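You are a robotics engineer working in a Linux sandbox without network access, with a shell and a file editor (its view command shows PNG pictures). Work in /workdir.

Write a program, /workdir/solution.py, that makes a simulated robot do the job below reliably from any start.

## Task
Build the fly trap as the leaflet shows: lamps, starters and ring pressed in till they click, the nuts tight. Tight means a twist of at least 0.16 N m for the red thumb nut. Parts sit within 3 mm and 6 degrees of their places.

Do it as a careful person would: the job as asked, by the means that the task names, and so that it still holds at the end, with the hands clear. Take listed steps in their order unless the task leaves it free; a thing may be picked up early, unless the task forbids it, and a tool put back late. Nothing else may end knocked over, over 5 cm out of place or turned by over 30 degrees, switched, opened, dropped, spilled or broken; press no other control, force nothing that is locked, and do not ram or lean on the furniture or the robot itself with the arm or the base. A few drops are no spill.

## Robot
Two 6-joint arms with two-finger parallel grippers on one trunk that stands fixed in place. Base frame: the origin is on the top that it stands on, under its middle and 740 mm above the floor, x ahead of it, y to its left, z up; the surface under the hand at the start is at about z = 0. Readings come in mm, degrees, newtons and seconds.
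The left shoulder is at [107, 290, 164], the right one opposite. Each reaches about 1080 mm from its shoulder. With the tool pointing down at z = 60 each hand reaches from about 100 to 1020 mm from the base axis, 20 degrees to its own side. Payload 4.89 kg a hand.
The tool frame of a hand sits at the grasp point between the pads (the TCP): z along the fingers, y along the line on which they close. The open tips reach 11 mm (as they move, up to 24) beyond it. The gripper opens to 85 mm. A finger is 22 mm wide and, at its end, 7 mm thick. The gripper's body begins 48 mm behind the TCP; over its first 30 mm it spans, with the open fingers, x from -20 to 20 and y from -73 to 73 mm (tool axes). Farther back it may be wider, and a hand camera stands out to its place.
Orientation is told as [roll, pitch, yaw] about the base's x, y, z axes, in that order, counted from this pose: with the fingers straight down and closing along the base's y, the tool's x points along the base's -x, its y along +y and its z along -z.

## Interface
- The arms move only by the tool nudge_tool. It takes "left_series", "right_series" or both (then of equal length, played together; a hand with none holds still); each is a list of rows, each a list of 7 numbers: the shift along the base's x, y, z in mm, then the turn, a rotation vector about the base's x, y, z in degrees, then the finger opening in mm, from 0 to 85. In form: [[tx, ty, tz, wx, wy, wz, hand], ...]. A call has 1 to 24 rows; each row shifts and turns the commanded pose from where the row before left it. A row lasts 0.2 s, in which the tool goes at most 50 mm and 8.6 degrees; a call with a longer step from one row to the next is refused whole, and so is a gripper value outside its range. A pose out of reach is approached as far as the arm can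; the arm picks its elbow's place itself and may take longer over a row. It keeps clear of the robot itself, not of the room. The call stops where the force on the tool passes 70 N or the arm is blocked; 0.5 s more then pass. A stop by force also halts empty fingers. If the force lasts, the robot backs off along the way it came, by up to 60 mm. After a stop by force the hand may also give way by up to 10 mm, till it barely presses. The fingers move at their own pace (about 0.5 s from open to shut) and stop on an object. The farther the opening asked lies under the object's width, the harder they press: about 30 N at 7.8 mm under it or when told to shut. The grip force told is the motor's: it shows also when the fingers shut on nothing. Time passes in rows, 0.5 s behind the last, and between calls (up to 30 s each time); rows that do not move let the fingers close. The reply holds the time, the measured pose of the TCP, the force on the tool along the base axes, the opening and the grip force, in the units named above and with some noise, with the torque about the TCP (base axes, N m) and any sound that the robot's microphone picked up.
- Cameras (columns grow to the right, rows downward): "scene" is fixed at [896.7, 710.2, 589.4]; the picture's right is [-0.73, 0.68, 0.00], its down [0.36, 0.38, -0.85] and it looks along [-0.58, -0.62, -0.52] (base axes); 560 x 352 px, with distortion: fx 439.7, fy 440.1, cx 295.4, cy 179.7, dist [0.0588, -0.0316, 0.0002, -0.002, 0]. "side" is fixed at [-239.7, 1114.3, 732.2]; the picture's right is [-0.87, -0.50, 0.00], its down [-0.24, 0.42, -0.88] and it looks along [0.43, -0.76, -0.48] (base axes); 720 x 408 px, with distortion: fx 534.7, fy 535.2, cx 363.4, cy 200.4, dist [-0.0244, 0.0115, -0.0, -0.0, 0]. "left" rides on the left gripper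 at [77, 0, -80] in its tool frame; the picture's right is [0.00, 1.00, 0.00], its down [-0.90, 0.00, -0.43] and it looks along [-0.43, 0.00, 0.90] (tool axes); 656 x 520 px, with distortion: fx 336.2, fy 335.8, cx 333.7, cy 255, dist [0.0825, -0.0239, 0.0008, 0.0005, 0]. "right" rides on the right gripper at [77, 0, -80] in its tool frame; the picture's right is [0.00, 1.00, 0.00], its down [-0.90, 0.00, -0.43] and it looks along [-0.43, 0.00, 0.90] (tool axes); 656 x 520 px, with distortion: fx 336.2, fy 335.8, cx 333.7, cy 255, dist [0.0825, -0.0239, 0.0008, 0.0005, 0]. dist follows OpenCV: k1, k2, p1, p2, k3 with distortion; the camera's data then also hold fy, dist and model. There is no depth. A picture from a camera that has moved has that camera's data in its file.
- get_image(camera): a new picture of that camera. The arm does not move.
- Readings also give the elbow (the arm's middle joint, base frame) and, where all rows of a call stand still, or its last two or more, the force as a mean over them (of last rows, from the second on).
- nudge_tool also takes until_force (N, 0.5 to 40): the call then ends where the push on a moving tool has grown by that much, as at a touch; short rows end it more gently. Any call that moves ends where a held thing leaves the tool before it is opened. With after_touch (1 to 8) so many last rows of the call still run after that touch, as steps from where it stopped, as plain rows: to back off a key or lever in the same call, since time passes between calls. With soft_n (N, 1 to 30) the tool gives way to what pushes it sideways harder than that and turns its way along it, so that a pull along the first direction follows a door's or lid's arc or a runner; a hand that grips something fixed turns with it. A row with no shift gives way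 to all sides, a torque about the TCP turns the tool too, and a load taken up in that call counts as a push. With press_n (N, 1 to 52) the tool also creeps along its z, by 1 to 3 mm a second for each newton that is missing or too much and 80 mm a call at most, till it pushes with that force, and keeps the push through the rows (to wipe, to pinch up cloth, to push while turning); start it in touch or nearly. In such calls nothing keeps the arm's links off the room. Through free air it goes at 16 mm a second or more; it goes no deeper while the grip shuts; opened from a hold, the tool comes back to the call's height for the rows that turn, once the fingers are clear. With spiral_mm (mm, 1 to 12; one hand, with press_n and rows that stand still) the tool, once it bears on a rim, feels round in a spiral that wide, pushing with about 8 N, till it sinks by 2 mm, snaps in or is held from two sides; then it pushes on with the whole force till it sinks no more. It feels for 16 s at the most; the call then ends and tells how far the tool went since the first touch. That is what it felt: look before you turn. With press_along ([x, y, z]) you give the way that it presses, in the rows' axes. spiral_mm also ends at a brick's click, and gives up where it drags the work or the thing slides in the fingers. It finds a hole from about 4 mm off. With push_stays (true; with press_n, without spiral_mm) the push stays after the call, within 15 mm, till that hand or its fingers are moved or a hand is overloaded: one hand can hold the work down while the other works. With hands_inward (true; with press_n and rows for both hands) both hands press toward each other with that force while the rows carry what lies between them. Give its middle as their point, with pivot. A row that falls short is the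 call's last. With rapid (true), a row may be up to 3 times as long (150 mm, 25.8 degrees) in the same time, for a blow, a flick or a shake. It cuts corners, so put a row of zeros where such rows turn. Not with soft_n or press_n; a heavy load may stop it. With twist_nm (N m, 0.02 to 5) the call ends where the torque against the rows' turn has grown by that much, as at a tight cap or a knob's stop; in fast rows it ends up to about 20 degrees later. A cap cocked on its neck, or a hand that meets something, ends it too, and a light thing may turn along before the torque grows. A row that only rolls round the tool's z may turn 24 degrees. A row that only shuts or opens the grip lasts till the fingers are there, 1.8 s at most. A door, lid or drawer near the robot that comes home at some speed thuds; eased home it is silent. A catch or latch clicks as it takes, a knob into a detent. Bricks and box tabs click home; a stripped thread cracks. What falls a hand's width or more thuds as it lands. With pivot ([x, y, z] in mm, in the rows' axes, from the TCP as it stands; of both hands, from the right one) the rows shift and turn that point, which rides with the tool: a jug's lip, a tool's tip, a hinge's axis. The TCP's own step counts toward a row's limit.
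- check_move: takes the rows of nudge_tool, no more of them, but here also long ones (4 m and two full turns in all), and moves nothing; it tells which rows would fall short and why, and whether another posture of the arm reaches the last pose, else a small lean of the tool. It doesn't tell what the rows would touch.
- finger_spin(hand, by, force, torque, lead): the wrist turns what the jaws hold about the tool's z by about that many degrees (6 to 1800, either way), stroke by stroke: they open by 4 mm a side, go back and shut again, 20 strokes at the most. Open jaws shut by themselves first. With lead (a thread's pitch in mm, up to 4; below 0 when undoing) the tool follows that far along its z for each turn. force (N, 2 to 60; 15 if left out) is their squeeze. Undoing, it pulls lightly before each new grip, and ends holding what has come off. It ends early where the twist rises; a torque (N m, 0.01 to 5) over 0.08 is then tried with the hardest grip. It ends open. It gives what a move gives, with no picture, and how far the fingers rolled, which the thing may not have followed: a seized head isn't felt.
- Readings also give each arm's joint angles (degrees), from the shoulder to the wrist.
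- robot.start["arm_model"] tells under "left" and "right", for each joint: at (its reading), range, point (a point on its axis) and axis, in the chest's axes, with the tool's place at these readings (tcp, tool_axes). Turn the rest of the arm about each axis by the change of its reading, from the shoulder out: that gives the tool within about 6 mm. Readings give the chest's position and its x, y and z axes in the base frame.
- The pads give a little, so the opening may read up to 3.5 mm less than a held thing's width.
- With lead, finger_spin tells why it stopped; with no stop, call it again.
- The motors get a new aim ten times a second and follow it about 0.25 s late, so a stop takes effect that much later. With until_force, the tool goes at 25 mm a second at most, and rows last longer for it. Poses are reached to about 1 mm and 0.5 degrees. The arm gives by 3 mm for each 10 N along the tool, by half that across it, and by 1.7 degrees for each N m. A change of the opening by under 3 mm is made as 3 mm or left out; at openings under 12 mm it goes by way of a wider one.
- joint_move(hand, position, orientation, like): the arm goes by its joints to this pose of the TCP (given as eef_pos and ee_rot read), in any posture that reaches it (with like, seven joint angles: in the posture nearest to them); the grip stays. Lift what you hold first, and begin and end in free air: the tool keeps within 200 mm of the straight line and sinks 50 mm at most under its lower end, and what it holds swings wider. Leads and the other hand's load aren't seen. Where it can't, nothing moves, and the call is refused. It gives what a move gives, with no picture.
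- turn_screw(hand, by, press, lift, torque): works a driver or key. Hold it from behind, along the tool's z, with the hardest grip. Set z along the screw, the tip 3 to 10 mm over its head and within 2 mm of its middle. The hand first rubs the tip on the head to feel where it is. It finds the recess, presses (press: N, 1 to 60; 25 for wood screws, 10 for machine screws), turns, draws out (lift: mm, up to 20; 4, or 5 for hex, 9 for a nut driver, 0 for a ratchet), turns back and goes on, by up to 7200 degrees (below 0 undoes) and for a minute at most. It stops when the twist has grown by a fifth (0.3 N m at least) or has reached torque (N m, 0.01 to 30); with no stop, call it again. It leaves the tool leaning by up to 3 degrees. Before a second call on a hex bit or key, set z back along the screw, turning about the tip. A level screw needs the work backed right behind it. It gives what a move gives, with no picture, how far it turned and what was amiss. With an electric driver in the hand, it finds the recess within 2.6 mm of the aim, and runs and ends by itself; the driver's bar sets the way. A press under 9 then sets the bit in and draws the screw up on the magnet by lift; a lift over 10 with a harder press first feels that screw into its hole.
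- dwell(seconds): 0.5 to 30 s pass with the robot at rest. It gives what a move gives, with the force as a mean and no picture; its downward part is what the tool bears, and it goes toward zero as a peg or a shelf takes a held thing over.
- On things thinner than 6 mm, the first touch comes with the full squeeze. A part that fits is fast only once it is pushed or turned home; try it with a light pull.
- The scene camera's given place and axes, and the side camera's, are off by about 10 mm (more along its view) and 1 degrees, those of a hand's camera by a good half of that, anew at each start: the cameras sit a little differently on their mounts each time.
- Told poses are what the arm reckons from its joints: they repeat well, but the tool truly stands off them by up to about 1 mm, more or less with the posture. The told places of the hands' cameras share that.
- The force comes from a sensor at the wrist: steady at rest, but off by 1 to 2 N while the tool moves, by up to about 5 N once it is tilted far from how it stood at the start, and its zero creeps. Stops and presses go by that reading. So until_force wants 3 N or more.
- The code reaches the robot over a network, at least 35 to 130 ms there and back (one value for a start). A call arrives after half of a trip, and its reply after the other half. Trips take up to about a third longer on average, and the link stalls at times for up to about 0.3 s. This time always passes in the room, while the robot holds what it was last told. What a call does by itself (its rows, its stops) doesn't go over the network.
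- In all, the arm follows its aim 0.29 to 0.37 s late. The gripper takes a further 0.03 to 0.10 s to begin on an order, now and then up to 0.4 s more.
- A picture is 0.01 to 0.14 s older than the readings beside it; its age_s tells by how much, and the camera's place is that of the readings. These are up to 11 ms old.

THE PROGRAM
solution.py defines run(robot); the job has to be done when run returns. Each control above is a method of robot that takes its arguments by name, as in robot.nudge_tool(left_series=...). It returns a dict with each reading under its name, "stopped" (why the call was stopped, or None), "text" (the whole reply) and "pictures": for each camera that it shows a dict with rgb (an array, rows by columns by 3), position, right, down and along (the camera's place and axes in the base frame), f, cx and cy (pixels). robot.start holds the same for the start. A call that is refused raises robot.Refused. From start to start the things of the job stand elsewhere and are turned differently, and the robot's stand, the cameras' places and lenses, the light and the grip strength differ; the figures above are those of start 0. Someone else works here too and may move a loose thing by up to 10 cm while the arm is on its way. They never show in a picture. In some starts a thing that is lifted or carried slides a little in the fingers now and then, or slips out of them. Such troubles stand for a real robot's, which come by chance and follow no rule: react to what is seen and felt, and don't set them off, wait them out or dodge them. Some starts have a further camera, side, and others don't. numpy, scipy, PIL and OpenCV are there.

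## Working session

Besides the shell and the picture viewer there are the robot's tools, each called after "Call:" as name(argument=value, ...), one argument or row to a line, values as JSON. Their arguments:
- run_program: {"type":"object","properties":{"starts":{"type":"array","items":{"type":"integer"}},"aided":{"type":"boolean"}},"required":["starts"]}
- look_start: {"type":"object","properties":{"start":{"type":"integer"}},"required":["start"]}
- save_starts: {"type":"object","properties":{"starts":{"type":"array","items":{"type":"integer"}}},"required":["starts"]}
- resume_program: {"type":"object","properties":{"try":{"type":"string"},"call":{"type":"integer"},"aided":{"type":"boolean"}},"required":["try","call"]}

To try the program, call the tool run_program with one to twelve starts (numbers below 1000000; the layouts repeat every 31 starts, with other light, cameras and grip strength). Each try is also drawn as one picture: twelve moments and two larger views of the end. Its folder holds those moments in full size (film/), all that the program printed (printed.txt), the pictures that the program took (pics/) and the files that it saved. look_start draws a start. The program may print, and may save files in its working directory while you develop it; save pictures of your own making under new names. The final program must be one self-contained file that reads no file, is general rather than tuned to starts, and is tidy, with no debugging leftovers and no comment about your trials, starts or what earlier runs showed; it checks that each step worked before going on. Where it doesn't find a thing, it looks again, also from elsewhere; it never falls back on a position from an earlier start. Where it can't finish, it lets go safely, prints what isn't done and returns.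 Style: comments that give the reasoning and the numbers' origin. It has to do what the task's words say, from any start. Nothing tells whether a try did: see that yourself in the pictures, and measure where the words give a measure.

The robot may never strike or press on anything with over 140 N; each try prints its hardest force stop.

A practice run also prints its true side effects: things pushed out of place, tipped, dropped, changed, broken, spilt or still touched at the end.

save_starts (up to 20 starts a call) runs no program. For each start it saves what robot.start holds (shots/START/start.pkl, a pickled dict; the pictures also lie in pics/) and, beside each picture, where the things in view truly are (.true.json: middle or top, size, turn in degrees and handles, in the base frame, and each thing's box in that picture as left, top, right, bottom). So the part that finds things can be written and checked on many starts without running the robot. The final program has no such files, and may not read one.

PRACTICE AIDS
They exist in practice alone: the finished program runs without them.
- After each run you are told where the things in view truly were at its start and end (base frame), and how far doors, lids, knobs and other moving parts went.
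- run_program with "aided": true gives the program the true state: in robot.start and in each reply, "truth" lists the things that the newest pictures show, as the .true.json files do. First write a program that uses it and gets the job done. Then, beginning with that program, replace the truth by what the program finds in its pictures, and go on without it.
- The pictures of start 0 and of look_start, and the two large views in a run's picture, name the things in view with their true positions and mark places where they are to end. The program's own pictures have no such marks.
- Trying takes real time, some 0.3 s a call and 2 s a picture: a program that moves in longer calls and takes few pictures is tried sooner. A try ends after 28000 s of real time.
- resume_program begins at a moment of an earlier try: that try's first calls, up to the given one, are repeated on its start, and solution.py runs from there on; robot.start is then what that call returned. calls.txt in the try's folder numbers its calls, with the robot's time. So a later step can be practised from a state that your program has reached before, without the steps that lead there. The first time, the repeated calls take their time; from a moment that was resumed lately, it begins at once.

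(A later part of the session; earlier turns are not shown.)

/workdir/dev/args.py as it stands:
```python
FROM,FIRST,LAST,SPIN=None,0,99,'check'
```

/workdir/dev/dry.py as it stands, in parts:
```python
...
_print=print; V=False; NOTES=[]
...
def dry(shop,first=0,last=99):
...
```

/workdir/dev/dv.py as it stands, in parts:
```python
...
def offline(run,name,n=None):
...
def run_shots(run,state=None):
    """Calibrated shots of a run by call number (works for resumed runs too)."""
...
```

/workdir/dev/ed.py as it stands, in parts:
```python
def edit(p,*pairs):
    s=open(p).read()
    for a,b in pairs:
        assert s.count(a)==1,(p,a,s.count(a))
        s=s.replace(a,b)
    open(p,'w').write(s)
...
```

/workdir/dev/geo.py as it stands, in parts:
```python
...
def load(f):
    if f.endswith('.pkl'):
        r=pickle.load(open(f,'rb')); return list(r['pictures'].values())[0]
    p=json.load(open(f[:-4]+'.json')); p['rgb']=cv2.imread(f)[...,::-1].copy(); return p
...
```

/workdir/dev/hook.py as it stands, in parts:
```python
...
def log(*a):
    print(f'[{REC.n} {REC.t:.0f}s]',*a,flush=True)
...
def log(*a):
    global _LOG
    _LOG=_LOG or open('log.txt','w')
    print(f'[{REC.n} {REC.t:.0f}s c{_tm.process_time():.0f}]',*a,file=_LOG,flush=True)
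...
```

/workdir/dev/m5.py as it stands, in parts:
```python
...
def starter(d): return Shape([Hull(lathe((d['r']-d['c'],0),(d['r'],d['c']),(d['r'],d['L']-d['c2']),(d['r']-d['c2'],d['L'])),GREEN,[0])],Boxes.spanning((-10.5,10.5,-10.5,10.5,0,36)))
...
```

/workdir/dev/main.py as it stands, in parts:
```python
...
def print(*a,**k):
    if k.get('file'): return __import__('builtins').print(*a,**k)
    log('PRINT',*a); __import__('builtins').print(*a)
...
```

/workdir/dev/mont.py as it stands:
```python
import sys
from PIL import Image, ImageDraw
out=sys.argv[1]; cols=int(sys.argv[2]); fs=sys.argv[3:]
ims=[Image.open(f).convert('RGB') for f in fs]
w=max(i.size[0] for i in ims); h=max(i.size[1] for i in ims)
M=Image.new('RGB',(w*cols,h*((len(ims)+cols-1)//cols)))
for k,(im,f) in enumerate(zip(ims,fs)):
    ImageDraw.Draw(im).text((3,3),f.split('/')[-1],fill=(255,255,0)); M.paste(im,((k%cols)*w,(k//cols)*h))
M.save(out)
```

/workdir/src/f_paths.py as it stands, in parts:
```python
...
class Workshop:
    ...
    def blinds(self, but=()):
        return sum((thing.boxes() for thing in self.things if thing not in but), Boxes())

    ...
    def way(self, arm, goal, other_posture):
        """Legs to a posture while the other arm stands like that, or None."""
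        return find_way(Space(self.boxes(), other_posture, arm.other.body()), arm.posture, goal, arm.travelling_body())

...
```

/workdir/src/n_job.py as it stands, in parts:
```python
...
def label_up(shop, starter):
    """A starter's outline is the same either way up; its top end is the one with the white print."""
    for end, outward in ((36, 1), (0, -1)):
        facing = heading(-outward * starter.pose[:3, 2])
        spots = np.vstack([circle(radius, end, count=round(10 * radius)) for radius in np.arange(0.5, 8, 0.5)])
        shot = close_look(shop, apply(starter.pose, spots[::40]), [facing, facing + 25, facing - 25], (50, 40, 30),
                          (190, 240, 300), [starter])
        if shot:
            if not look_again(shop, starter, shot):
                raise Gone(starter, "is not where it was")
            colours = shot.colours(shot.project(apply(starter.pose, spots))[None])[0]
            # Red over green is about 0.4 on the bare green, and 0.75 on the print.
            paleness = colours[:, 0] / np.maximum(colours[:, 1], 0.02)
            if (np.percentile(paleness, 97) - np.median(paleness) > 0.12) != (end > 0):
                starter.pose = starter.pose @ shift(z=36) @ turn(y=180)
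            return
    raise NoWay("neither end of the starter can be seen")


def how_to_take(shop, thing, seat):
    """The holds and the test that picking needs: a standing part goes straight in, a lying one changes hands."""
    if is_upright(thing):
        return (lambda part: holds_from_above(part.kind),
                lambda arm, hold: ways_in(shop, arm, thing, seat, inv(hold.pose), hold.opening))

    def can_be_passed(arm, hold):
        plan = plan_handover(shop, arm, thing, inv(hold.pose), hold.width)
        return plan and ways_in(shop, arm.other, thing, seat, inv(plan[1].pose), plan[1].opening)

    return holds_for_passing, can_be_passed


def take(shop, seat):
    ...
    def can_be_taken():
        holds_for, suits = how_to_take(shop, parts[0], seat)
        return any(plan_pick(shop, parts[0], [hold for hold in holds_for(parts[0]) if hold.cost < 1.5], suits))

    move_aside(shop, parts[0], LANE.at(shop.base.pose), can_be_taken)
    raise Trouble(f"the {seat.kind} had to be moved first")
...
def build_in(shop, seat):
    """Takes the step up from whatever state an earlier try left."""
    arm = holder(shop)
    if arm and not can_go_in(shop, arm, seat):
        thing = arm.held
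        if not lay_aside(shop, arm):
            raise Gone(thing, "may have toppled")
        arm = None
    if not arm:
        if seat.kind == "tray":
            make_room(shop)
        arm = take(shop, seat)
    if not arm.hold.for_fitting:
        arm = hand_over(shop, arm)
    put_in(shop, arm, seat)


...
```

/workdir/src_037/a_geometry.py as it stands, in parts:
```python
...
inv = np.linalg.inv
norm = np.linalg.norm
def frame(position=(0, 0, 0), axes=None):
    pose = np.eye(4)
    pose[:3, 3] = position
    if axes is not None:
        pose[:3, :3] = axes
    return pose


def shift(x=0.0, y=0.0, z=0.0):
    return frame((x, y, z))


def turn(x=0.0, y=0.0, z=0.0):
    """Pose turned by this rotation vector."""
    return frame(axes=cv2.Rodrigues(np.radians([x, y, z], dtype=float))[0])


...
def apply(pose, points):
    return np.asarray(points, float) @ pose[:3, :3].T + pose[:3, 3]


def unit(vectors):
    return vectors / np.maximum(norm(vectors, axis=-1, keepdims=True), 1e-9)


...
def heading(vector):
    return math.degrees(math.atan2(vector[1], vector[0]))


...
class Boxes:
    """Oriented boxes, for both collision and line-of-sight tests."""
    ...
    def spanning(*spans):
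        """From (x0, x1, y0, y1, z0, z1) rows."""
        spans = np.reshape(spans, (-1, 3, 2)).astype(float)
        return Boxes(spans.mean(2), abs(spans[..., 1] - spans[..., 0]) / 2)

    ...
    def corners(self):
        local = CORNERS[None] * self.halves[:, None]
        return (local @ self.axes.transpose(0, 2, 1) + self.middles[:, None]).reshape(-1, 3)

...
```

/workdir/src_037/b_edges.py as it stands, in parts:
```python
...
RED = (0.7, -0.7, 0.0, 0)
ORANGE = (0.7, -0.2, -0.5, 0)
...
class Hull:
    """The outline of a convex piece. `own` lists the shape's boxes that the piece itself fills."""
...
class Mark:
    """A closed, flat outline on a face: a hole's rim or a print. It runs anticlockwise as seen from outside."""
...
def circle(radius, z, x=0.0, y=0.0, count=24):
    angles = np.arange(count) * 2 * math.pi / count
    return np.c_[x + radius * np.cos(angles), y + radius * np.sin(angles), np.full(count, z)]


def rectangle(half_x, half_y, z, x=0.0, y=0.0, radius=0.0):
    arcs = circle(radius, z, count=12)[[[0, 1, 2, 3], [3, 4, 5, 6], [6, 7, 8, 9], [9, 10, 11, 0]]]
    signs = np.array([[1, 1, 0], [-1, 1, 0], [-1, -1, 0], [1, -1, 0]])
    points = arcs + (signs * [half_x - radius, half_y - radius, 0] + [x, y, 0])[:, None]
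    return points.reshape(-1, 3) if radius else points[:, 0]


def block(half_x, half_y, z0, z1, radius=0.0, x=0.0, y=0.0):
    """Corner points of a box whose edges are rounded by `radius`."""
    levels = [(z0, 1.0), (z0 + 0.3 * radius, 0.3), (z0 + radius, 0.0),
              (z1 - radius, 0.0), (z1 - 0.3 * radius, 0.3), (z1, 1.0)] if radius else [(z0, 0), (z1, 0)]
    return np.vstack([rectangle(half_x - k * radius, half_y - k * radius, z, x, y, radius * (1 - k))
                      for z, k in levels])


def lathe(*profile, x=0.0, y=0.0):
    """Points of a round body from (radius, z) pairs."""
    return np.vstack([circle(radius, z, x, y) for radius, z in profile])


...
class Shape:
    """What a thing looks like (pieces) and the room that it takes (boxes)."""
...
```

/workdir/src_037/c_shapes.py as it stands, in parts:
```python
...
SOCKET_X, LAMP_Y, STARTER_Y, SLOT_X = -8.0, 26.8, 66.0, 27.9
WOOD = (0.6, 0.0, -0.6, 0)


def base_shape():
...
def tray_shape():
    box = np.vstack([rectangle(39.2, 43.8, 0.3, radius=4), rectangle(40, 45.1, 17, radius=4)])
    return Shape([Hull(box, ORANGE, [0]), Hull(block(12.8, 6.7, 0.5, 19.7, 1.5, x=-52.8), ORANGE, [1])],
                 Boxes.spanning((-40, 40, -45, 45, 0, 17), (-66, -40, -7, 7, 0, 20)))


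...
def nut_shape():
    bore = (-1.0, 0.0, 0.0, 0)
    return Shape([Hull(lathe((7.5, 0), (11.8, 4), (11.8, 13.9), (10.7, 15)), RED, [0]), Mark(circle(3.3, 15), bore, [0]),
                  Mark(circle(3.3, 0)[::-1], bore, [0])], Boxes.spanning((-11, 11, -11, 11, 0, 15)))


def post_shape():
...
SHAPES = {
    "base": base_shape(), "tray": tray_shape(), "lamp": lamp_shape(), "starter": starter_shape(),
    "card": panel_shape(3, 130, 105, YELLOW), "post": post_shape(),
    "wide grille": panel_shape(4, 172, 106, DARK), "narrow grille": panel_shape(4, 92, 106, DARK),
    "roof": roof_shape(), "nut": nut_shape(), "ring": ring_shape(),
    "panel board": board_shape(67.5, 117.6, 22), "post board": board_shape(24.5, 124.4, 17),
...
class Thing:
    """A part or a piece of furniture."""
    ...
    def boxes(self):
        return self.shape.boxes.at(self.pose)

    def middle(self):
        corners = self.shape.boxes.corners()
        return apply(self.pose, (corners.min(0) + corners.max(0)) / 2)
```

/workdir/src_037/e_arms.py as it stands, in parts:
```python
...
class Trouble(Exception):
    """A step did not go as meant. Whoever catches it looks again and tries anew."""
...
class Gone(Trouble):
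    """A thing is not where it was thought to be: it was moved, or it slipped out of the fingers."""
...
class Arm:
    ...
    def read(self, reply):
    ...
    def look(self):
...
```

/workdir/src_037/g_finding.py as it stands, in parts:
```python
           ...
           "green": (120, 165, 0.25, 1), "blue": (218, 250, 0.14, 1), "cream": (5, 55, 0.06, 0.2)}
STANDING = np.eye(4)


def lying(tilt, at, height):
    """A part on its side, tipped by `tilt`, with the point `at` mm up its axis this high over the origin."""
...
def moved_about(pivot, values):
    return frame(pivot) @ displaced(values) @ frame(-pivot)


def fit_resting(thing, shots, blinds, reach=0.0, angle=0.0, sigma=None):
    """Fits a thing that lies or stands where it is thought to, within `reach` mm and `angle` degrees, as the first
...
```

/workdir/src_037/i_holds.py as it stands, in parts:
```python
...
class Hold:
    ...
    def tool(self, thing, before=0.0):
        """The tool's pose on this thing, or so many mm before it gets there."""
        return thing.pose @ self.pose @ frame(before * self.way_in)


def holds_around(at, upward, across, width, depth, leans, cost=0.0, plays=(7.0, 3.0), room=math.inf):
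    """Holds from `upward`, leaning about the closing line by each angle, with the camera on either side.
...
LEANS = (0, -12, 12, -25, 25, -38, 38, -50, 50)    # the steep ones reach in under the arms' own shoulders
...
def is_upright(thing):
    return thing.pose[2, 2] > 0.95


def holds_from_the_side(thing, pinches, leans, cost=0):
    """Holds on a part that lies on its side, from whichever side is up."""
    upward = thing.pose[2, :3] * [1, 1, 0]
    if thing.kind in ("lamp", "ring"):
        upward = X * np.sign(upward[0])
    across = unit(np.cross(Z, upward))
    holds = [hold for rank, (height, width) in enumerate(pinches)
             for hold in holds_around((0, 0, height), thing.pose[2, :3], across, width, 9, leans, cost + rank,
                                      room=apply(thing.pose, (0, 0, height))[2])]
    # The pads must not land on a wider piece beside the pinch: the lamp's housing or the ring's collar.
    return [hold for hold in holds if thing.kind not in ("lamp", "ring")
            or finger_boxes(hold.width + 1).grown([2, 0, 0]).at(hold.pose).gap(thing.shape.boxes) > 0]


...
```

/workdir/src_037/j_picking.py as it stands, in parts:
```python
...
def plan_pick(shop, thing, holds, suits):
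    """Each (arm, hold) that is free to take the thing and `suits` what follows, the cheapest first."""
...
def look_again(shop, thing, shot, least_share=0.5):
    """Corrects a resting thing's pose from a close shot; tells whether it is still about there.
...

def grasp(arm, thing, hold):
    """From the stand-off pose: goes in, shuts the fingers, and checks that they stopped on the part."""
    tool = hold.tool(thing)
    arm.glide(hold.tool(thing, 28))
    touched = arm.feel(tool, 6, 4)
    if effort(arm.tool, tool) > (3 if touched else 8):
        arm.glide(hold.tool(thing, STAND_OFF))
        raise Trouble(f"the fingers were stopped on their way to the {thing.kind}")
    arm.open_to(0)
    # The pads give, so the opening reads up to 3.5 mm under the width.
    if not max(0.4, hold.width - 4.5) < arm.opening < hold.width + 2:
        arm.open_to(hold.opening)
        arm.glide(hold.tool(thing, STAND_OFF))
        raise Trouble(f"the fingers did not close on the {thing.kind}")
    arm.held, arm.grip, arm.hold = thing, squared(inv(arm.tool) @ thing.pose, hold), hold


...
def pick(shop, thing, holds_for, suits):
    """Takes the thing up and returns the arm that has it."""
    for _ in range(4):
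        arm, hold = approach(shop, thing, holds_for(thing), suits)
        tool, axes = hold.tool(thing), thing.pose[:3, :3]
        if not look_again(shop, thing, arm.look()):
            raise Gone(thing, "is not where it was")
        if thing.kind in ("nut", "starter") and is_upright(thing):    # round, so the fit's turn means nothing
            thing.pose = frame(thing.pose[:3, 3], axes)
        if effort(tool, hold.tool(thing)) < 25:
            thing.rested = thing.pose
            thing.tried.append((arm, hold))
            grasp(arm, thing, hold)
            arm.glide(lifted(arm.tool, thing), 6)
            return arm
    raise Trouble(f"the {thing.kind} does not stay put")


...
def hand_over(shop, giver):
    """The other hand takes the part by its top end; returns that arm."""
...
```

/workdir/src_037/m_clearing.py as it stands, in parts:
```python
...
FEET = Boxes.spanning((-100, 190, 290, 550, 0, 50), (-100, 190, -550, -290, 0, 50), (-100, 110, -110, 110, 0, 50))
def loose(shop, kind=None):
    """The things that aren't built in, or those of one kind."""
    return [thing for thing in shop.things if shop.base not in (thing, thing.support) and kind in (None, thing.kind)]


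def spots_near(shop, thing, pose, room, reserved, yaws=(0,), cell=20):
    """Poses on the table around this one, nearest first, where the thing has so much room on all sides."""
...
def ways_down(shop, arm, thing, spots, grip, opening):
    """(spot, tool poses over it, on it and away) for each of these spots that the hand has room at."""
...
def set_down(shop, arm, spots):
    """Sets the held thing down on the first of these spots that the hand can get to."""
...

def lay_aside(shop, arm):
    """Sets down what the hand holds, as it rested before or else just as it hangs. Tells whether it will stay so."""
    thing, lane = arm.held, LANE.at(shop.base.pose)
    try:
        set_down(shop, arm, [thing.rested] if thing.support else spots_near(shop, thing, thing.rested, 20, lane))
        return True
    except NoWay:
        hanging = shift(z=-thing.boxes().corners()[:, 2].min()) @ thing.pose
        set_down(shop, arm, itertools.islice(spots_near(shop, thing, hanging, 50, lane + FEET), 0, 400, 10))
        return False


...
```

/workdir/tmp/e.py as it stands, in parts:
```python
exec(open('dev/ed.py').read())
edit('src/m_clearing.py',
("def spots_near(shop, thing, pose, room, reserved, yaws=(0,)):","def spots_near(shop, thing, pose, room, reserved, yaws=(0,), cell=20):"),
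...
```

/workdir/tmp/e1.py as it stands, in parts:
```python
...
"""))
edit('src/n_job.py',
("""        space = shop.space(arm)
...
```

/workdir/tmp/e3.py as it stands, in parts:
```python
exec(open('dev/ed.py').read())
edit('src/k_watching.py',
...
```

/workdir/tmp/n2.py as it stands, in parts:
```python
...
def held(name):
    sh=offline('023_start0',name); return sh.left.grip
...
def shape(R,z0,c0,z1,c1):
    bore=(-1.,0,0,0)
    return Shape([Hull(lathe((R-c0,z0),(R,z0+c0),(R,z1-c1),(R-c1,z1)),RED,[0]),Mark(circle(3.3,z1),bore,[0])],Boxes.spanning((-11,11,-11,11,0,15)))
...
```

```bash
cd /workdir && for r in 026_start1 030_start37 037_start45 037_start63 026_start8 026_start11; do echo == $r; grep -A12 "PRINT.*\(nut\|post\|roof\|tray\).*slipped" runs/$r/log.txt | grep -v "fit_\|STATE" | cut -c1-170 | head -14; grep -B3 "PRINT.*\(nut\|post\|roof\|tray\).*slipped" runs/$r/log.txt | cut -c1-200| grep -v PRINT; done
```

```text
== 026_start1
[784 1156s c69] PRINT nut: the nut slipped out of the fingers
[792 1173s c70]   found nut [ 253.14 -284.88    7.5 ] [ 0. -0.  1.]
[802 1189s c71]   picked left 24.0 cost 0.0 F [-0.5  1.3 -0.7]
[806 1196s c71]   hover left watched True [-52.79 -93.02 192.1    0.14  -0.36  29.81]
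[784 1156s c69]   > left nudge_tool ['heard: thud', 'stopped in row 7 (left hand): the held thing left the tool; the comman']
[784 1156s c69] build_in:2225 / put_in:1975 / wrapper:2415 / hover:1849 / travel:1068 / go:1048 / follow:797 / nudge:787
[784 1156s c69] STATE trouble784 784
== 030_start37
[846 1641s c89] PRINT nut: the nut slipped out of the fingers
[853 1652s c89]   found nut [ 163.65 -401.11   11.6 ] [-1.  0. -0.]
[864 1669s c90]   picked left 23.1 cost 1.0 F [-0.7  0.9  0.8]
[869 1680s c90]   hover left watched True [-52.81  93.26 203.24   0.09  -0.28 -60.3 ]
[880 1692s c91]    stop on way to 2: out 7.1 [-53.15  92.23 164.11  -0.28   0.02 -60.29] F [-2.26 -0.92  2.19]
[846 1641s c89]   > left nudge_tool ['heard: thud', 'stopped in row 14 (left hand): the held thing left the tool; the comma']
[846 1641s c89] build_in:2327 / put_in:2038 / wrapper:2518 / hover:1911 / travel:1080 / go:1056 / follow:800 / nudge:790
[846 1641s c89] STATE trouble846 846
== 037_start45
[767 1512s c80] PRINT nut: the nut slipped out of the fingers
[774 1523s c80]   found nut [ 155.69 -176.67    7.5 ] [ 0. -0.  1.]
[785 1541s c82]   picked left 24.0 cost 0.0 F [0.  0.6 0.1]
[790 1552s c82]   hover left watched True [-52.69  93.39 208.18  -0.43  -0.07  29.95]
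[801 1564s c83]    stop on way to 2: out 6.6 [-53.22  93.8  163.6    0.1    0.11  29.96] F [-2.09  1.73  0.88]
[802 1624s c83]   > left finger_spin ['fingers rolled: 1050.0', 'strokes: 7', 1050.0, np.float64(-0.01), np.float64(190.1)]
[767 1512s c80]   > left nudge_tool ['heard: thud', 'stopped in row 10 (left hand): the held thing left the tool; the comma']
[767 1512s c80] build_in:2362 / put_in:2052 / wrapper:2552 / hover:1920 / travel:1083 / go:1059 / follow:803 / nudge:793
[767 1512s c80] STATE trouble767 767
== 037_start63
[723 1162s c80] PRINT nut: the nut slipped out of the fingers
[731 1174s c80]   found nut [ 241.04 -281.31    7.5 ] [0. 0. 1.]
[743 1196s c82]   picked left 23.7 cost 0.0 F [ 0.6 -0.5 -0.3]
[749 1208s c83]   hover left watched True [ 53.35  92.46 207.71   0.15   0.24  29.83]
[760 1222s c85]    stop on way to 2: out 7.0 [ 53.05  92.96 163.98   0.01  -0.15  30.37] F [2.3  1.   0.61]
[761 1285s c85]   > left finger_spin ['fingers rolled: 1050.0', 'strokes: 7', 1050.0, np.float64(0.0), np.float64(190.8)]
[723 1162s c80]   > left nudge_tool ['heard: thud', 'stopped in row 11 (left hand): the held thing left the tool; the comma']
[723 1162s c80] build_in:2362 / put_in:2052 / wrapper:2552 / hover:1920 / travel:1083 / go:1059 / follow:803 / nudge:793
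[723 1162s c80] STATE trouble723 723
== 026_start8
[99 125s c14] PRINT tray: the tray slipped out of the fingers
[106 135s c14]   found tray [161.48  34.98  10.07] [0. 0. 1.]
[114 146s c14]   picked right 14.0 cost 0.0 F [ 1.3  0.5 -0.7]
[119 157s c14]   hover right watched True [-119.78   -0.21   27.64    0.1     0.02   -0.23]
[132 176s c15]    stop on way to -5: out 1.3 [-30.82   0.49   7.74  -0.2   -0.23   0.13] F [-0.3 -0.3 -1.5]
--
[487 716s c41] PRINT post: the post slipped out of the fingers
[493 725s c41]   found post [345.83 455.3   72.05] [-0. -0.  1.]
[501 734s c41]   picked left 20.0 cost 0.0 F [ 0.7  0.1 -0.8]
[507 746s c41]   hover left watched True [-52.09 -92.68 191.8    0.1    0.08 -89.91]
[521 767s c42]    stop on way to -5: out 0.2 [-52.59 -93.78  41.19  -0.09  -0.05 -89.91] F [ 0.7 -0.1  0.2]
[99 125s c14]   > left nudge_tool ['stopped in row 6 (left hand): the held thing left the tool; the comman']
[99 125s c14] build_in:2225 / put_in:1975 / wrapper:2415 / hover:1849 / travel:1068 / go:1048 / follow:797 / nudge:787
[99 125s c14] STATE trouble99 99
--
[487 716s c41]   > left nudge_tool ['stopped in row 6 (left hand): the held thing left the tool; the comman']
[487 716s c41] build_in:2222 / take:2183 / wrapper:2415 / pick:1607 / glide:804 / follow:797 / nudge:787
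[487 716s c41] STATE trouble487 487
== 026_start11
[894 1374s c82] PRINT roof: the roof slipped out of the fingers
[899 1381s c82]   found roof [ 437.81 -294.36   11.43] [-0. -0.  1.]
[907 1394s c83]   picked right 43.9 cost 0.0 F [ 0.1 -1.  -1.8]
[911 1404s c83]   hover right watched True [  0.17  -0.12 191.82  -0.    -0.2   -0.18]
[894 1374s c82]   > right nudge_tool ['stopped in row 5 (right hand): the held thing left the tool; the comma']
[894 1374s c82] build_in:2225 / put_in:1975 / wrapper:2415 / hover:1849 / travel:1075 / go:1048 / follow:797 / nudge:787
[894 1374s c82] STATE trouble894 894
```

```bash
cd /workdir && for r in 026_start4 030_start36 030_start37 030_start15; do echo == $r; grep -B4 -A8 "PRINT.*grille.*slipped" runs/$r/log.txt | grep -v "fit_\|STATE" | cut -c1-170 | head -9; done;  grep -A200 "PRINT.*nut.*slipped" runs/030_start37/log.txt | grep -v "fit_\|STATE\|finger_spin\|stop on" | cut -c1-170 | head -30
```

```text
== 026_start4
[486 729s c46]   > left nudge_tool ['stopped in row 6 (left hand): the held thing left the tool; the comman']
[486 729s c46] build_in:2222 / take:2183 / wrapper:2415 / pick:1607 / glide:804 / follow:797 / nudge:787
[486 729s c46] PRINT wide grille: the wide grille slipped out of the fingers
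[491 735s c46]   found wide grille [536.97 333.35  59.24] [0. 0. 1.]
[499 747s c46]   picked left 4.0 cost 0.0 F [ 0.3  0.2 -0.6]
[506 763s c46]   hover left watched True [ 52.94   0.91 174.66   0.13  -0.27 179.78]
== 030_start36
[629 966s c66]   > left nudge_tool ['stopped in row 7 (left hand): the held thing left the tool; the comman']
[629 966s c66] build_in:2324 / take:2282 / wrapper:2518 / pick:1662 / glide:807 / follow:800 / nudge:790
[629 966s c66] PRINT narrow grille: the narrow grille slipped out of the fingers
[635 975s c66]   found narrow grille [446.21 237.28  59.81] [0. 0. 1.]
[644 988s c66]   picked left 4.1 cost 0.0 F [-0.7 -0.3 -1. ]
[650 998s c66]   hover left watched True [ -0.14  93.63 187.11  -0.    -0.04 -90.07]
== 030_start37
[645 1003s c67]   > left nudge_tool ['stopped in row 7 (left hand): the held thing left the tool; the comman']
[645 1003s c67] build_in:2324 / take:2282 / wrapper:2518 / pick:1662 / glide:807 / follow:800 / nudge:790
[645 1003s c67] PRINT narrow grille: the narrow grille slipped out of the fingers
[651 1011s c67]   found narrow grille [519.19 300.71  60.28] [-0.  0.  1.]
[660 1024s c67]   picked left 4.0 cost 0.0 F [-0.5 -1.   0.2]
[667 1038s c68]   hover left watched True [ -1.14  92.77 186.61   0.13   0.21  89.99]
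== 030_start15
[542 850s c59]   picked left 3.9 cost 0.0 F [-0.5  0.6 -0.6]
[544 852s c59]   > left nudge_tool ['stopped in row 5 (left hand): the held thing left the tool; the comman']
[544 852s c59] build_in:2327 / put_in:2038 / wrapper:2518 / hover:1911 / travel:1080 / go:1056 / follow:800 / nudge:790
[544 852s c59] PRINT wide grille: the wide grille slipped out of the fingers
[550 861s c59]   found wide grille [590.32 249.02  58.98] [-0.  0.  1.]
[555 868s c59] build_in:2324 / take:2282 / wrapper:2518 / pick:1655
[846 1641s c89] PRINT nut: the nut slipped out of the fingers
[853 1652s c89]   found nut [ 163.65 -401.11   11.6 ] [-1.  0. -0.]
[864 1669s c90]   picked left 23.1 cost 1.0 F [-0.7  0.9  0.8]
[869 1680s c90]   hover left watched True [-52.81  93.26 203.24   0.09  -0.28 -60.3 ]
[897 1874s c92]   seat out 0.3
[897 1874s c92] SEAT 18 nut build_in real 4366
[908 1906s c102]   pushed nut [ 281.35 -369.04   11.6 ]
[912 1912s c102]   found nut [ 164.77 -399.64   11.6 ] [-1. -0.  0.]
[912 1912s c102] build_in:2324 / take:2291
[912 1912s c102] PRINT nut: the nut had to be moved first
[921 1938s c110]   pushed nut [ 177.48 -451.11   11.6 ]
[927 1948s c110]   found nut [ 156.04 -452.44    7.5 ] [0. 0. 1.]
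[927 1948s c110] build_in:2324 / take:2291
[927 1948s c110] PRINT nut: the nut had to be moved first
[937 1962s c113]   picked right 23.1 cost 4.7 F [ 1.7  3.  -9.8]
[944 1976s c113]   set down right [ 289.3 -431.8   69.9]
[944 1976s c113] build_in:2324 / take:2291
[944 1976s c113] PRINT nut: the nut had to be moved first
[952 1991s c114] build_in:2324 / take:2282 / wrapper:2518 / pick:1655
[952 1991s c114] PRINT nut: the nut is not where it was
[959 2002s c114]   found nut [ 254.36 -449.72    7.5 ] [-0. -0.  1.]
[970 2022s c115]   picked left 23.1 cost 0.0 F [-2.1 -0.6  0.8]
[975 2036s c115]   hover left watched True [-52.79 -92.96 204.32   0.18  -0.04  30.13]
[996 2225s c118]   seat out 0.4
[996 2225s c118] SEAT 19 ring build_in real 5306
[1002 2233s c118]    twist -1.7 0.16 23.1
[1003 2235s c118]    twist -3.9 0.31 23.1
[1012 2249s c118]    twist -1.6 0.15 23.1
[1013 2250s c118]    twist -3.6 0.11 23.1
[1014 2252s c118]    twist -5.7 0.17 23.1
```

```bash
cd /workdir && ls runs/037_start66/c00[789]*.png runs/037_start65/c00[789]*.png runs/037_start65/c01[0-4]*.png| tr '\n' ' '; grep -n "look_again" runs/037_start65/log.txt | head -4;  grep -n "look_again" runs/037_start66/log.txt | head -4
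```

```text
runs/037_start65/c0070_right.png runs/037_start65/c0075_left.png runs/037_start65/c0093_left.png runs/037_start65/c0111_left.png runs/037_start65/c0122_left.png runs/037_start65/c0124_right.png runs/037_start65/c0127_left.png runs/037_start65/c0129_right.png runs/037_start65/c0137_left.png runs/037_start65/c0139_right.png runs/037_start65/c0146_right.png runs/037_start66/c0070_right.png runs/037_start66/c0075_right.png runs/037_start66/c0088_left.png runs/037_start66/c0093_left.png 19:[75 89s c13]     fit_resting < look_again [75] [0.87] 290 [ 0.28 -0.14 -0.01  0.    0.03  0.06] 91
22:[93 122s c15]     fit_resting < look_again [93] [0.8] 230 [-0.4   0.91  0.12  0.01 -0.05  0.08] 79
28:[111 154s c16]     fit_resting < look_again [111] [0.97] 279 [-1.33  0.86  0.05  0.01 -0.03  0.1 ] 137
47:[146 213s c19]     fit_resting < look_again [146] [0.83] 284 [-0.69  0.21  0.01  0.03 -0.01 -0.2 ] 75
19:[75 86s c13]     fit_resting < look_again [75] [0.98] 150 [-0.83  0.75  0.17  0.05  0.04  0.09] 62
26:[93 111s c15]     fit_resting < look_again [93] [0.73] 221 [ 0.29  0.43  0.36 -0.01  0.02 -0.17] 71
30:[103 126s c16]     fit_resting < look_again [103] [0.71] 213 [-0.39  0.83  0.31  0.01 -0.    0.09] 55
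34:[112 141s c18]     fit_resting < look_again [112] [0.77] 187 [ 0.2  -0.75 -0.28 -0.03  0.01 -0.07] 47
```

```bash
cd /workdir && python dev/mont.py tmp/m.png 3 runs/037_start66/c0075_right.png runs/037_start66/c0088_left.png runs/037_start66/c0093_left.png runs/037_start65/c0075_left.png runs/037_start65/c0093_left.png runs/037_start65/c0111_left.png
```

```text
(no output)
```

View /workdir/tmp/m.png

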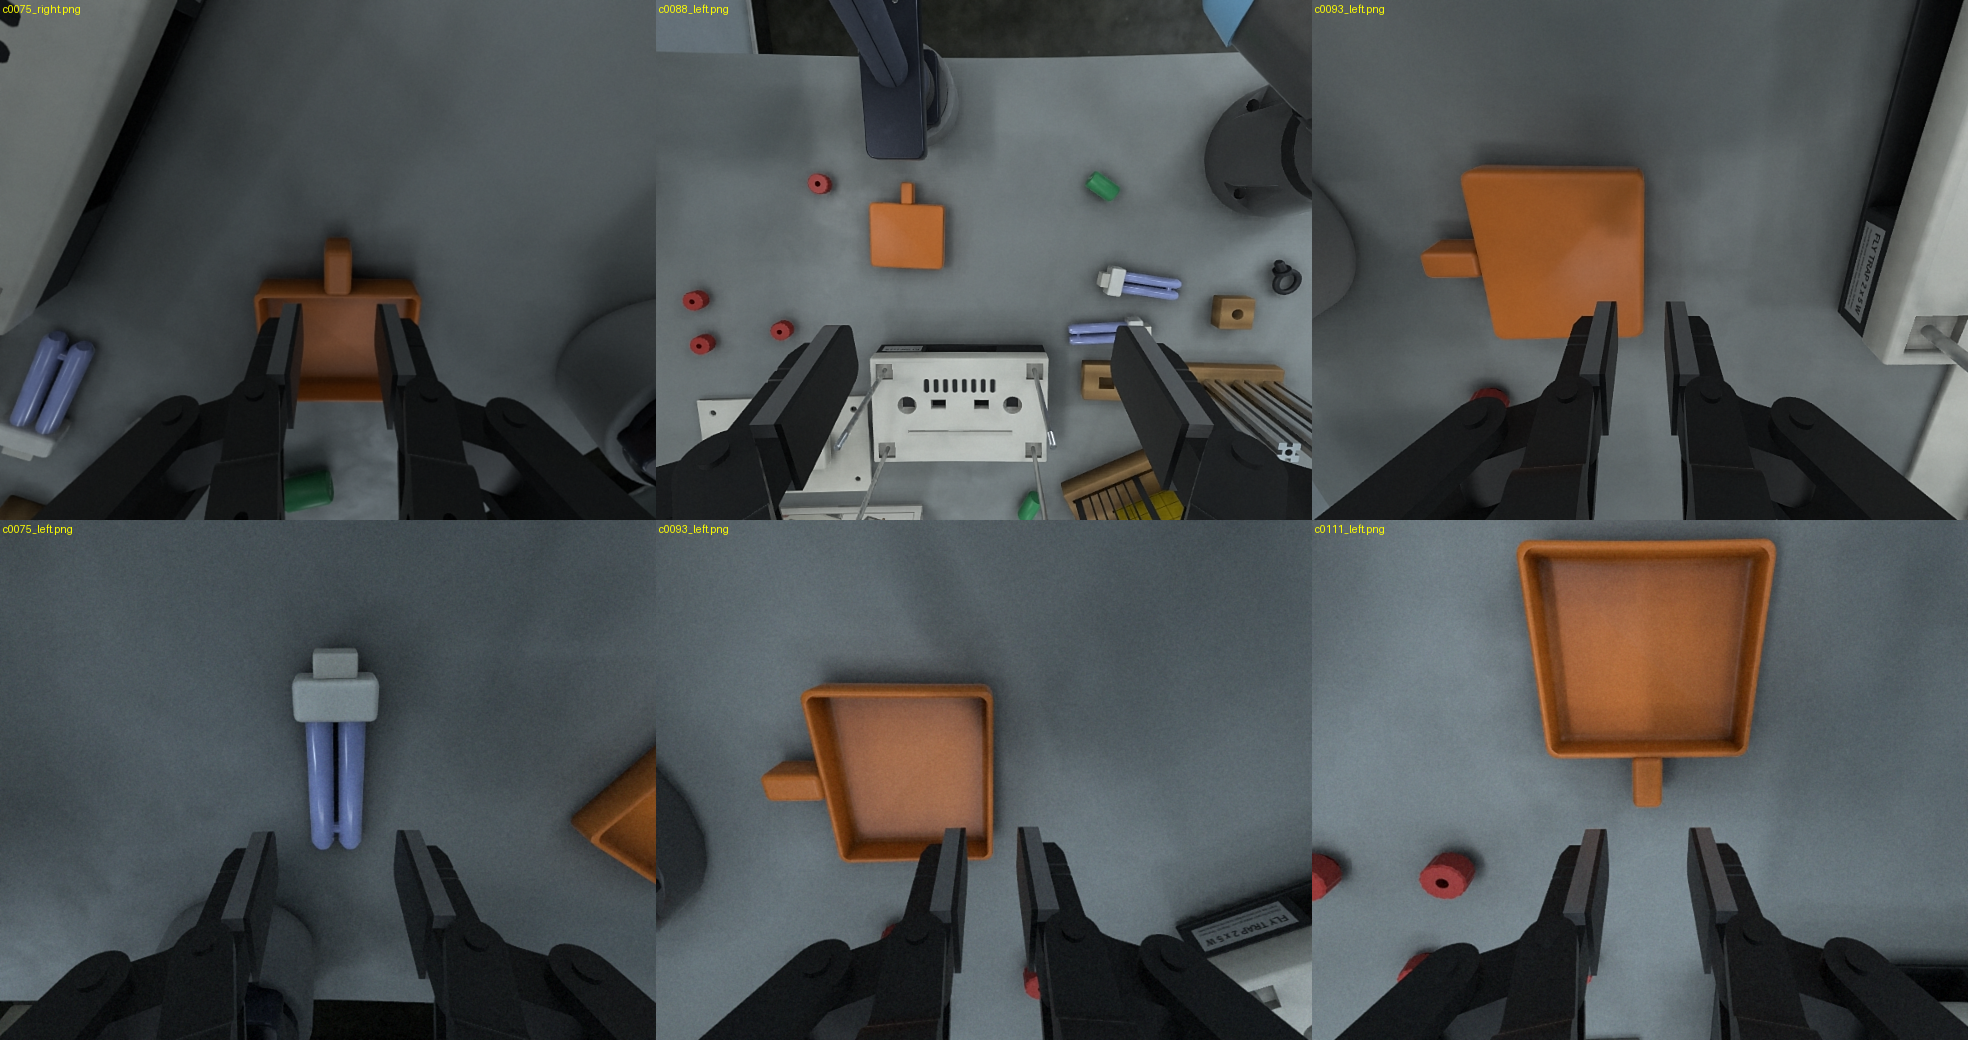

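```bash
cd /workdir && cat > tmp/q6.py <<'EOF'
exec(open('/workdir/dev/dv.py').read())
import re
def tray2(a,b):
    s=tray_shape(); s.pieces=s.pieces+[Mark(rectangle(a,b,17,radius=2),(-1.0,0,0,0),[0])]; return s
def flipped(thing):
    h={'tray':18.5,'nut':15}[thing.kind]
    return thing.pose@shift(z=h)@turn(x=180)
for r in (43,44,45,46,62,63,64,65,66,67,68,69):
    run=f'037_start{r}'; L=open(f'runs/{run}/log.txt').read(); S=run_shots(run)
    for kind,k,st in (('tray',0,'before0'),('tray',0,'trouble96'),('nut',15,'before15'),('nut',17,'before17')):
        if not os.path.exists(f'runs/{run}/state_{st}.pkl'): continue
        shop=offline(run,st); n0=pickle.load(open(f'runs/{run}/state_{st}.pkl','rb'))['n']
        ns=[int(n) for n in re.findall(r'fit_resting < look_again \[(\d+)\]',L) if int(n)>n0][:3 if kind=='tray' else 1]
        for n in ns:
            s=S[n]; tip=apply(s.tool,(0,0,75)); t=min(loose(shop,kind),key=lambda t:norm(t.middle()-tip))
            if norm(t.middle()-tip)>80: continue
            out=[]
            for shp in ([tray2(37,42),tray2(36.5,41.5),tray2(37.5,42.5)] if kind=='tray' else [SHAPES['nut']]):
                for pose in (t.pose,flipped(t)):
                    q=Thing(kind,pose); q.shape=shp; f=fit_resting(q,[s],shop.blinds([t]),5,6); out.append(f'{f.share:.2f}/{f.count}/{f.evidence:.0f}')
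                out.append('|')
            print(r,kind,n,*out)
            break
EOF
python tmp/q6.py
```

```text
43 tray 75 0.96/252/106 0.78/159/44 | 0.83/249/83 0.78/159/44 | 0.88/242/91 0.78/159/44 |
43 nut 689 0.99/75/34 0.88/74/26 |
43 nut 769 1.00/75/35 0.66/74/15 |
44 tray 96 0.92/412/158 0.71/244/56 | 0.59/413/67 0.71/244/56 | 0.93/412/163 0.71/244/56 |
45 tray 92 0.69/468/109 0.80/252/88 | 0.58/465/83 0.80/252/88 | 0.92/469/190 0.80/252/88 |
45 nut 688 0.94/70/29 0.83/70/22 |
45 nut 761 0.97/70/30 0.86/70/23 |
46 tray 90 0.63/473/99 0.43/252/20 | 0.65/470/99 0.43/252/20 | 0.94/475/200 0.43/252/20 |
46 nut 681 1.00/70/32 0.79/70/20 |
46 nut 754 1.00/69/33 0.81/69/22 |
62 tray 76 0.66/428/90 0.72/204/61 | 0.56/424/53 0.72/204/61 | 0.95/430/174 0.72/204/61 |
62 nut 674 0.95/74/31 0.78/74/21 |
62 nut 778 0.95/75/33 0.84/75/25 |
63 tray 75 0.04/385/-85 0.13/187/-28 | 0.06/396/-84 0.13/187/-28 | 0.03/396/-91 0.13/187/-28 |
63 nut 717 0.94/70/29 0.81/70/21 |
63 nut 812 0.99/71/32 0.81/70/21 |
64 tray 102 0.62/466/106 0.41/251/19 | 0.63/463/104 0.41/251/19 | 0.93/469/207 0.41/251/19 |
64 nut 767 1.00/69/33 0.80/69/21 |
64 nut 837 0.99/69/31 0.78/68/20 |
65 tray 93 0.67/408/100 0.92/239/102 | 0.60/407/77 0.92/239/102 | 0.80/410/149 0.92/239/102 |
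65 nut 709 0.96/74/32 0.78/74/21 |
65 nut 781 0.99/74/32 0.78/74/20 |
66 tray 75 0.84/237/72 0.83/150/46 | 0.81/222/63 0.83/150/46 | 0.89/230/80 0.83/150/46 |
66 tray 103 0.40/377/14 0.92/219/79 | 0.40/374/15 0.92/219/79 | 0.40/380/14 0.92/219/79 |
67 tray 95 0.93/263/100 0.84/164/53 | 0.72/259/64 0.84/164/53 | 0.93/254/98 0.84/164/53 |
67 nut 696 0.99/68/30 0.87/68/23 |
67 nut 770 0.84/57/20 0.73/56/14 |
68 tray 76 0.95/257/101 0.80/163/47 | 0.70/255/58 0.80/163/47 | 0.94/251/100 0.80/163/47 |
68 nut 724 1.00/76/34 0.69/75/15 |
68 nut 810 0.96/76/33 0.79/75/21 |
69 tray 76 0.65/478/105 0.81/258/91 | 0.61/476/88 0.81/258/91 | 0.97/481/206 0.81/258/91 |
69 nut 743 0.92/72/29 0.70/70/16 |
69 nut 820 0.93/70/29 0.84/70/23 |
```

```bash
cd /workdir && cat > tmp/e4.py <<'EOF'
exec(open('dev/ed.py').read())
edit('src/c_shapes.py',
("""WOOD = (0.6, 0.0, -0.6, 0)
""","""WOOD = (0.6, 0.0, -0.6, 0)
HOLLOW = (-1.0, 0.0, 0.0, 0)    # the tint of a recess in a red or orange part
"""),
("""    return Shape([Hull(box, ORANGE, [0]), Hull(block(12.8, 6.7, 0.5, 19.7, 1.5, x=-52.8), ORANGE, [1])],
""","""    return Shape([Hull(box, ORANGE, [0]), Hull(block(12.8, 6.7, 0.5, 19.7, 1.5, x=-52.8), ORANGE, [1]),
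                  Mark(rectangle(37.4, 42.4, 17, radius=2), HOLLOW, [0])],
"""),
("""    bore = (-1.0, 0.0, 0.0, 0)
    return Shape([Hull(lathe((7.5, 0), (11.8, 4), (11.8, 13.9), (10.7, 15)), RED, [0]), Mark(circle(3.3, 15), bore, [0]),
                  Mark(circle(3.3, 0)[::-1], bore, [0])], Boxes.spanning((-11, 11, -11, 11, 0, 15)))
""","""    return Shape([Hull(lathe((7.5, 0), (11.8, 4), (11.8, 13.9), (10.7, 15)), RED, [0]),
                  Mark(circle(3.3, 15), HOLLOW, [0]), Mark(circle(3.3, 0)[::-1], HOLLOW, [0])],
                 Boxes.spanning((-11, 11, -11, 11, 0, 15)))
"""))
edit('src/g_finding.py',
("""STANDING = np.eye(4)
""","""STANDING = np.eye(4)
# How a dropped part lies on its head. The tray then rests on its far rim and on its taller handle.
UPTURNED = {"tray": shift(z=18.4) @ turn(y=1.9) @ turn(x=180), "nut": shift(z=15) @ turn(x=180)}
"""),
("""    "tray": ("orange", [0, 1], [STANDING]), "nut\"""","""    "tray": ("orange", [0, 1], [STANDING, UPTURNED["tray"]]), "nut\""""))
edit('src/i_holds.py',
("""    return thing.pose[2, 2] > 0.95
""","""    return thing.pose[2, 2] > 0.95


def is_upturned(pose):
    return pose[2, 2] < -0.95


def holds_on_upturned(kind):
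    if kind == "tray":
        return holds_around((-54.5, 0, 10), -Z, Y, 14, 7, (0, 12, 25, 38, 50), room=9.5)
    at, width, room = ((0, 0, 8), 23.5, 7) if kind == "nut" else ((0, 0, 14), 21, 22)
    return [hold for angle in range(0, 180, 30)
            for hold in holds_around(at, -Z, apply(turn(z=angle), X), width, 4, LEANS, room=room)]
"""),
("""    upward = thing.pose[2, :3]
    if is_upright(thing):
""","""    upward = thing.pose[2, :3]
    if is_upturned(thing.pose):
        return holds_on_upturned(thing.kind)
    if is_upright(thing):
"""))
edit('src/j_picking.py',
("""def grasp(arm, thing, hold):
""","""def lies_other_way_up(shop, thing, shot):
    \"\"\"From afar a tray or a nut looks much the same on its head. A close shot shows the rim or the cone.\"\"\"
    if thing.kind not in UPTURNED or abs(thing.pose[2, 2]) < 0.95:
        return False
    over = UPTURNED[thing.kind]
    ways = [Thing(thing.kind, thing.pose @ flip) for flip in (STANDING, over if is_upright(thing) else inv(over))]
    same, other = (fit_resting(way, [shot], shop.blinds([thing]), 5, 6) for way in ways)
    flipped = other.share > 0.7 and other.evidence > same.evidence + 3
    if flipped:
        thing.pose = thing.rested = ways[1].pose
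    return flipped


def grasp(arm, thing, hold):
"""),
("""        tool, axes = hold.tool(thing), thing.pose[:3, :3]
        if not look_again(shop, thing, arm.look()):
            raise Gone(thing, "is not where it was")
        if thing.kind in ("nut", "starter") and is_upright(thing):    # round, so the fit's turn means nothing
""","""        tool, axes, shot = hold.tool(thing), thing.pose[:3, :3], arm.look()
        if lies_other_way_up(shop, thing, shot):
            raise Trouble(f"the {thing.kind} lies the other way up")
        if not look_again(shop, thing, shot):
            raise Gone(thing, "is not where it was")
        if thing.kind in ("nut", "starter") and abs(axes[2, 2]) > 0.95:    # round, so the fit's turn means nothing
"""))
edit('src/m_clearing.py',
("""def lay_aside(shop, arm):
""","""def tipped_spots(shop, thing, hold):
    \"\"\"Spots for an upturned part, turned about the closing line so that the hand comes to lean the other way.
    A quarter turn lays a round part on its side; 120 degrees take the tray over its far edge and past its balance.\"\"\"
    leaning = np.cross(Z, (thing.rested @ hold.pose)[:3, 2])
    if norm(leaning) < 0.3:
        return []
    angle = 120 if thing.kind == "tray" else 90
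    pose = moved_about(thing.rested[:3, 3], (0, 0, 0, *(angle * unit(leaning)))) @ thing.rested
    pose = shift(z=-thing.shape.boxes.at(pose).corners()[:, 2].min()) @ pose
    return itertools.islice(spots_near(shop, thing, pose, 50, FEET, (0, 60, -60, 120, -120, 180), 45), 0, 300, 5)


def lay_aside(shop, arm):
"""))
edit('src/n_job.py',
("""    \"\"\"The holds and the test that picking needs: a standing part goes straight in, a lying one changes hands.\"\"\"
""","""    \"\"\"The holds and the test that picking needs: a standing part goes straight in, a lying one changes hands,
    and one on its head is tipped over first.\"\"\"
"""),
("""    def can_be_passed(arm, hold):
""","""    def can_be_tipped(arm, hold):
        return any(ways_down(shop, arm, thing, tipped_spots(shop, thing, hold), inv(hold.pose), hold.opening))

    def can_be_passed(arm, hold):
"""),
("""    return holds_for_passing, can_be_passed
""","""    return (holds_for_carrying, can_be_tipped) if is_upturned(thing.pose) else (holds_for_passing, can_be_passed)
"""),
("""        holds_for, suits = how_to_take(shop, parts[0], seat)
        return any(plan_pick(shop, parts[0], [hold for hold in holds_for(parts[0]) if hold.cost < 1.5], suits))
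""","""        holds_for, suits = how_to_take(shop, parts[0], seat)
        easy = [hold for hold in holds_for(parts[0]) if hold.cost < 1.5 or is_upturned(parts[0].pose)]
        return any(plan_pick(shop, parts[0], easy, suits))
"""),
("""    if not arm.hold.for_fitting:
        arm = hand_over(shop, arm)
""","""    if is_upturned(arm.held.rested):
        thing = arm.held
        set_down(shop, arm, tipped_spots(shop, thing, arm.hold))
        raise Gone(thing, "lay on its head and has been tipped over")
    if not arm.hold.for_fitting:
        arm = hand_over(shop, arm)
"""))
EOF
python tmp/e4.py; cat > tmp/q7.py <<'EOF'
exec(open('/workdir/dev/dv.py').read())
print(apply(UPTURNED['tray'],[(40,0,17),(-41,0,19.7),(-66,0,19.7)]))
EOF
python tmp/q7.py
```

```text
[[ 39.41  -0.     0.08]
 [-41.63  -0.     0.07]
 [-66.62  -0.     0.9 ]]
```

```bash
cd /workdir && cat > tmp/e5.py <<'EOF'
exec(open('dev/ed.py').read())
edit('src/n_job.py',("starter.pose = starter.pose @ shift(z=36) @ turn(y=180)","starter.pose = starter.rested = starter.pose @ shift(z=36) @ turn(y=180)"))
EOF
python tmp/e5.py; cat > tmp/q8.py <<'EOF'
exec(open('/workdir/dev/dry.py').read().split("if __name__")[0])
V=True
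def lies_other_way_up(*a): return False
shop=offline('037_start66','trouble96'); t=loose(shop,'tray')[0]; t.pose=t.rested=t.pose@UPTURNED['tray']
def find_again(shop,thing):
    _print('tipped pose',thing.pose[:3,:].round(2)); p=thing.pose
    thing.pose=thing.rested=frame(np.r_[thing.middle()[:2],0])@turn(z=heading(p[:3,1])-90)
_print(dry(shop,0,1))
EOF
python tmp/q8.py; echo "FROM,FIRST,LAST,SPIN='037_start66/state_trouble96.pkl',0,1,False" > dev/args.py; python dev/build.py dev/args.py dev/main.py
```

```text
pushed tray [145. -16.   9.] [207. -78.   9.]
tipped pose [[  1.    -0.05  -0.03 220.33]
 [ -0.05  -1.     0.   -78.61]
 [ -0.03   0.    -1.    18.68]]
tray: the tray had to be moved first
slow 0 tray 20s
0 tray 19.7
(True, 20, 46, ['pushed tray [145. -16.   9.] [207. -78.   9.]', 'tray: the tray had to be moved first', 'slow 0 tray 20s'])
built 2658 lines
```

Call:
resume_program(
  try="037_start66",
  call=96,
  aided=true,
)

```text
start 66: the program ran to its end; ended at 302 s after 91 calls; force stops 0; side effects: none; picture: runs/038_start66/film.png
truly, at the start (base frame, mm): wide grille middle [538.0, 331.0, 59.0], turned -63.0 degrees; narrow grille middle [446.0, 354.0, 59.0], turned -63.0 degrees; wide grille middle [570.0, 348.0, 59.0], turned -63.0 degrees; narrow grille middle [501.0, 245.0, 59.0], turned -63.0 degrees; yellow trap card middle [506.0, 315.0, 59.0], turned -63.0 degrees; grooved post middle [353.0, 447.0, 72.0], turned -90.0 degrees; grooved post middle [353.0, 411.0, 72.0], turned -90.0 degrees; grooved post middle [353.0, 375.0, 72.0], turned -90.0 degrees; grooved post middle [353.0, 339.0, 72.0], turned -90.0 degrees; fly trap roof middle [452.0, -193.0, 12.0], turned -90.0 degrees; orange catch tray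 middle [172.0, 87.0, 10.0], turned 37.0 degrees; blue lamp middle [220.0, 278.0, 8.0], turned 171.0 degrees; lamp starter middle [544.0, 144.0, 11.0], turned -29.0 degrees; blue lamp middle [286.0, 244.0, 8.0], turned 5.0 degrees; lamp starter middle [97.0, 224.0, 11.0], turned -124.0 degrees; red thumb nut middle [282.0, -183.0, 8.0], turned 106.0 degrees
truly, at the end (base frame, mm): wide grille middle [538.0, 331.0, 59.0], turned -63.0 degrees; narrow grille middle [446.0, 354.0, 59.0], turned -63.0 degrees; wide grille middle [570.0, 348.0, 59.0], turned -63.0 degrees; narrow grille middle [501.0, 245.0, 59.0], turned -63.0 degrees; yellow trap card middle [506.0, 315.0, 59.0], turned -63.0 degrees; grooved post middle [353.0, 447.0, 72.0], turned -90.0 degrees; grooved post middle [353.0, 411.0, 72.0], turned -90.0 degrees; grooved post middle [353.0, 375.0, 72.0], turned -90.0 degrees; grooved post middle [353.0, 339.0, 72.0], turned -90.0 degrees; fly trap roof middle [452.0, -193.0, 12.0], turned -90.0 degrees; orange catch tray middle [331.0, 50.0, 16.0], turned -90.0 degrees; blue lamp middle [220.0, 278.0, 8.0], turned 171.0 degrees; lamp starter middle [544.0, 144.0, 11.0], turned -29.0 degrees; blue lamp middle [286.0, 244.0, 8.0], turned 5.0 degrees; lamp starter middle [97.0, 224.0, 11.0], turned -124.0 degrees; red thumb nut middle [282.0, -183.0, 8.0], turned 106.0 degrees
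tray: the tray lies the other way up
tray: the tray had to be moved first
tray: the tray had to be moved first
tray: the tray lay on its head and has been tipped over
Stopped dev stop
```

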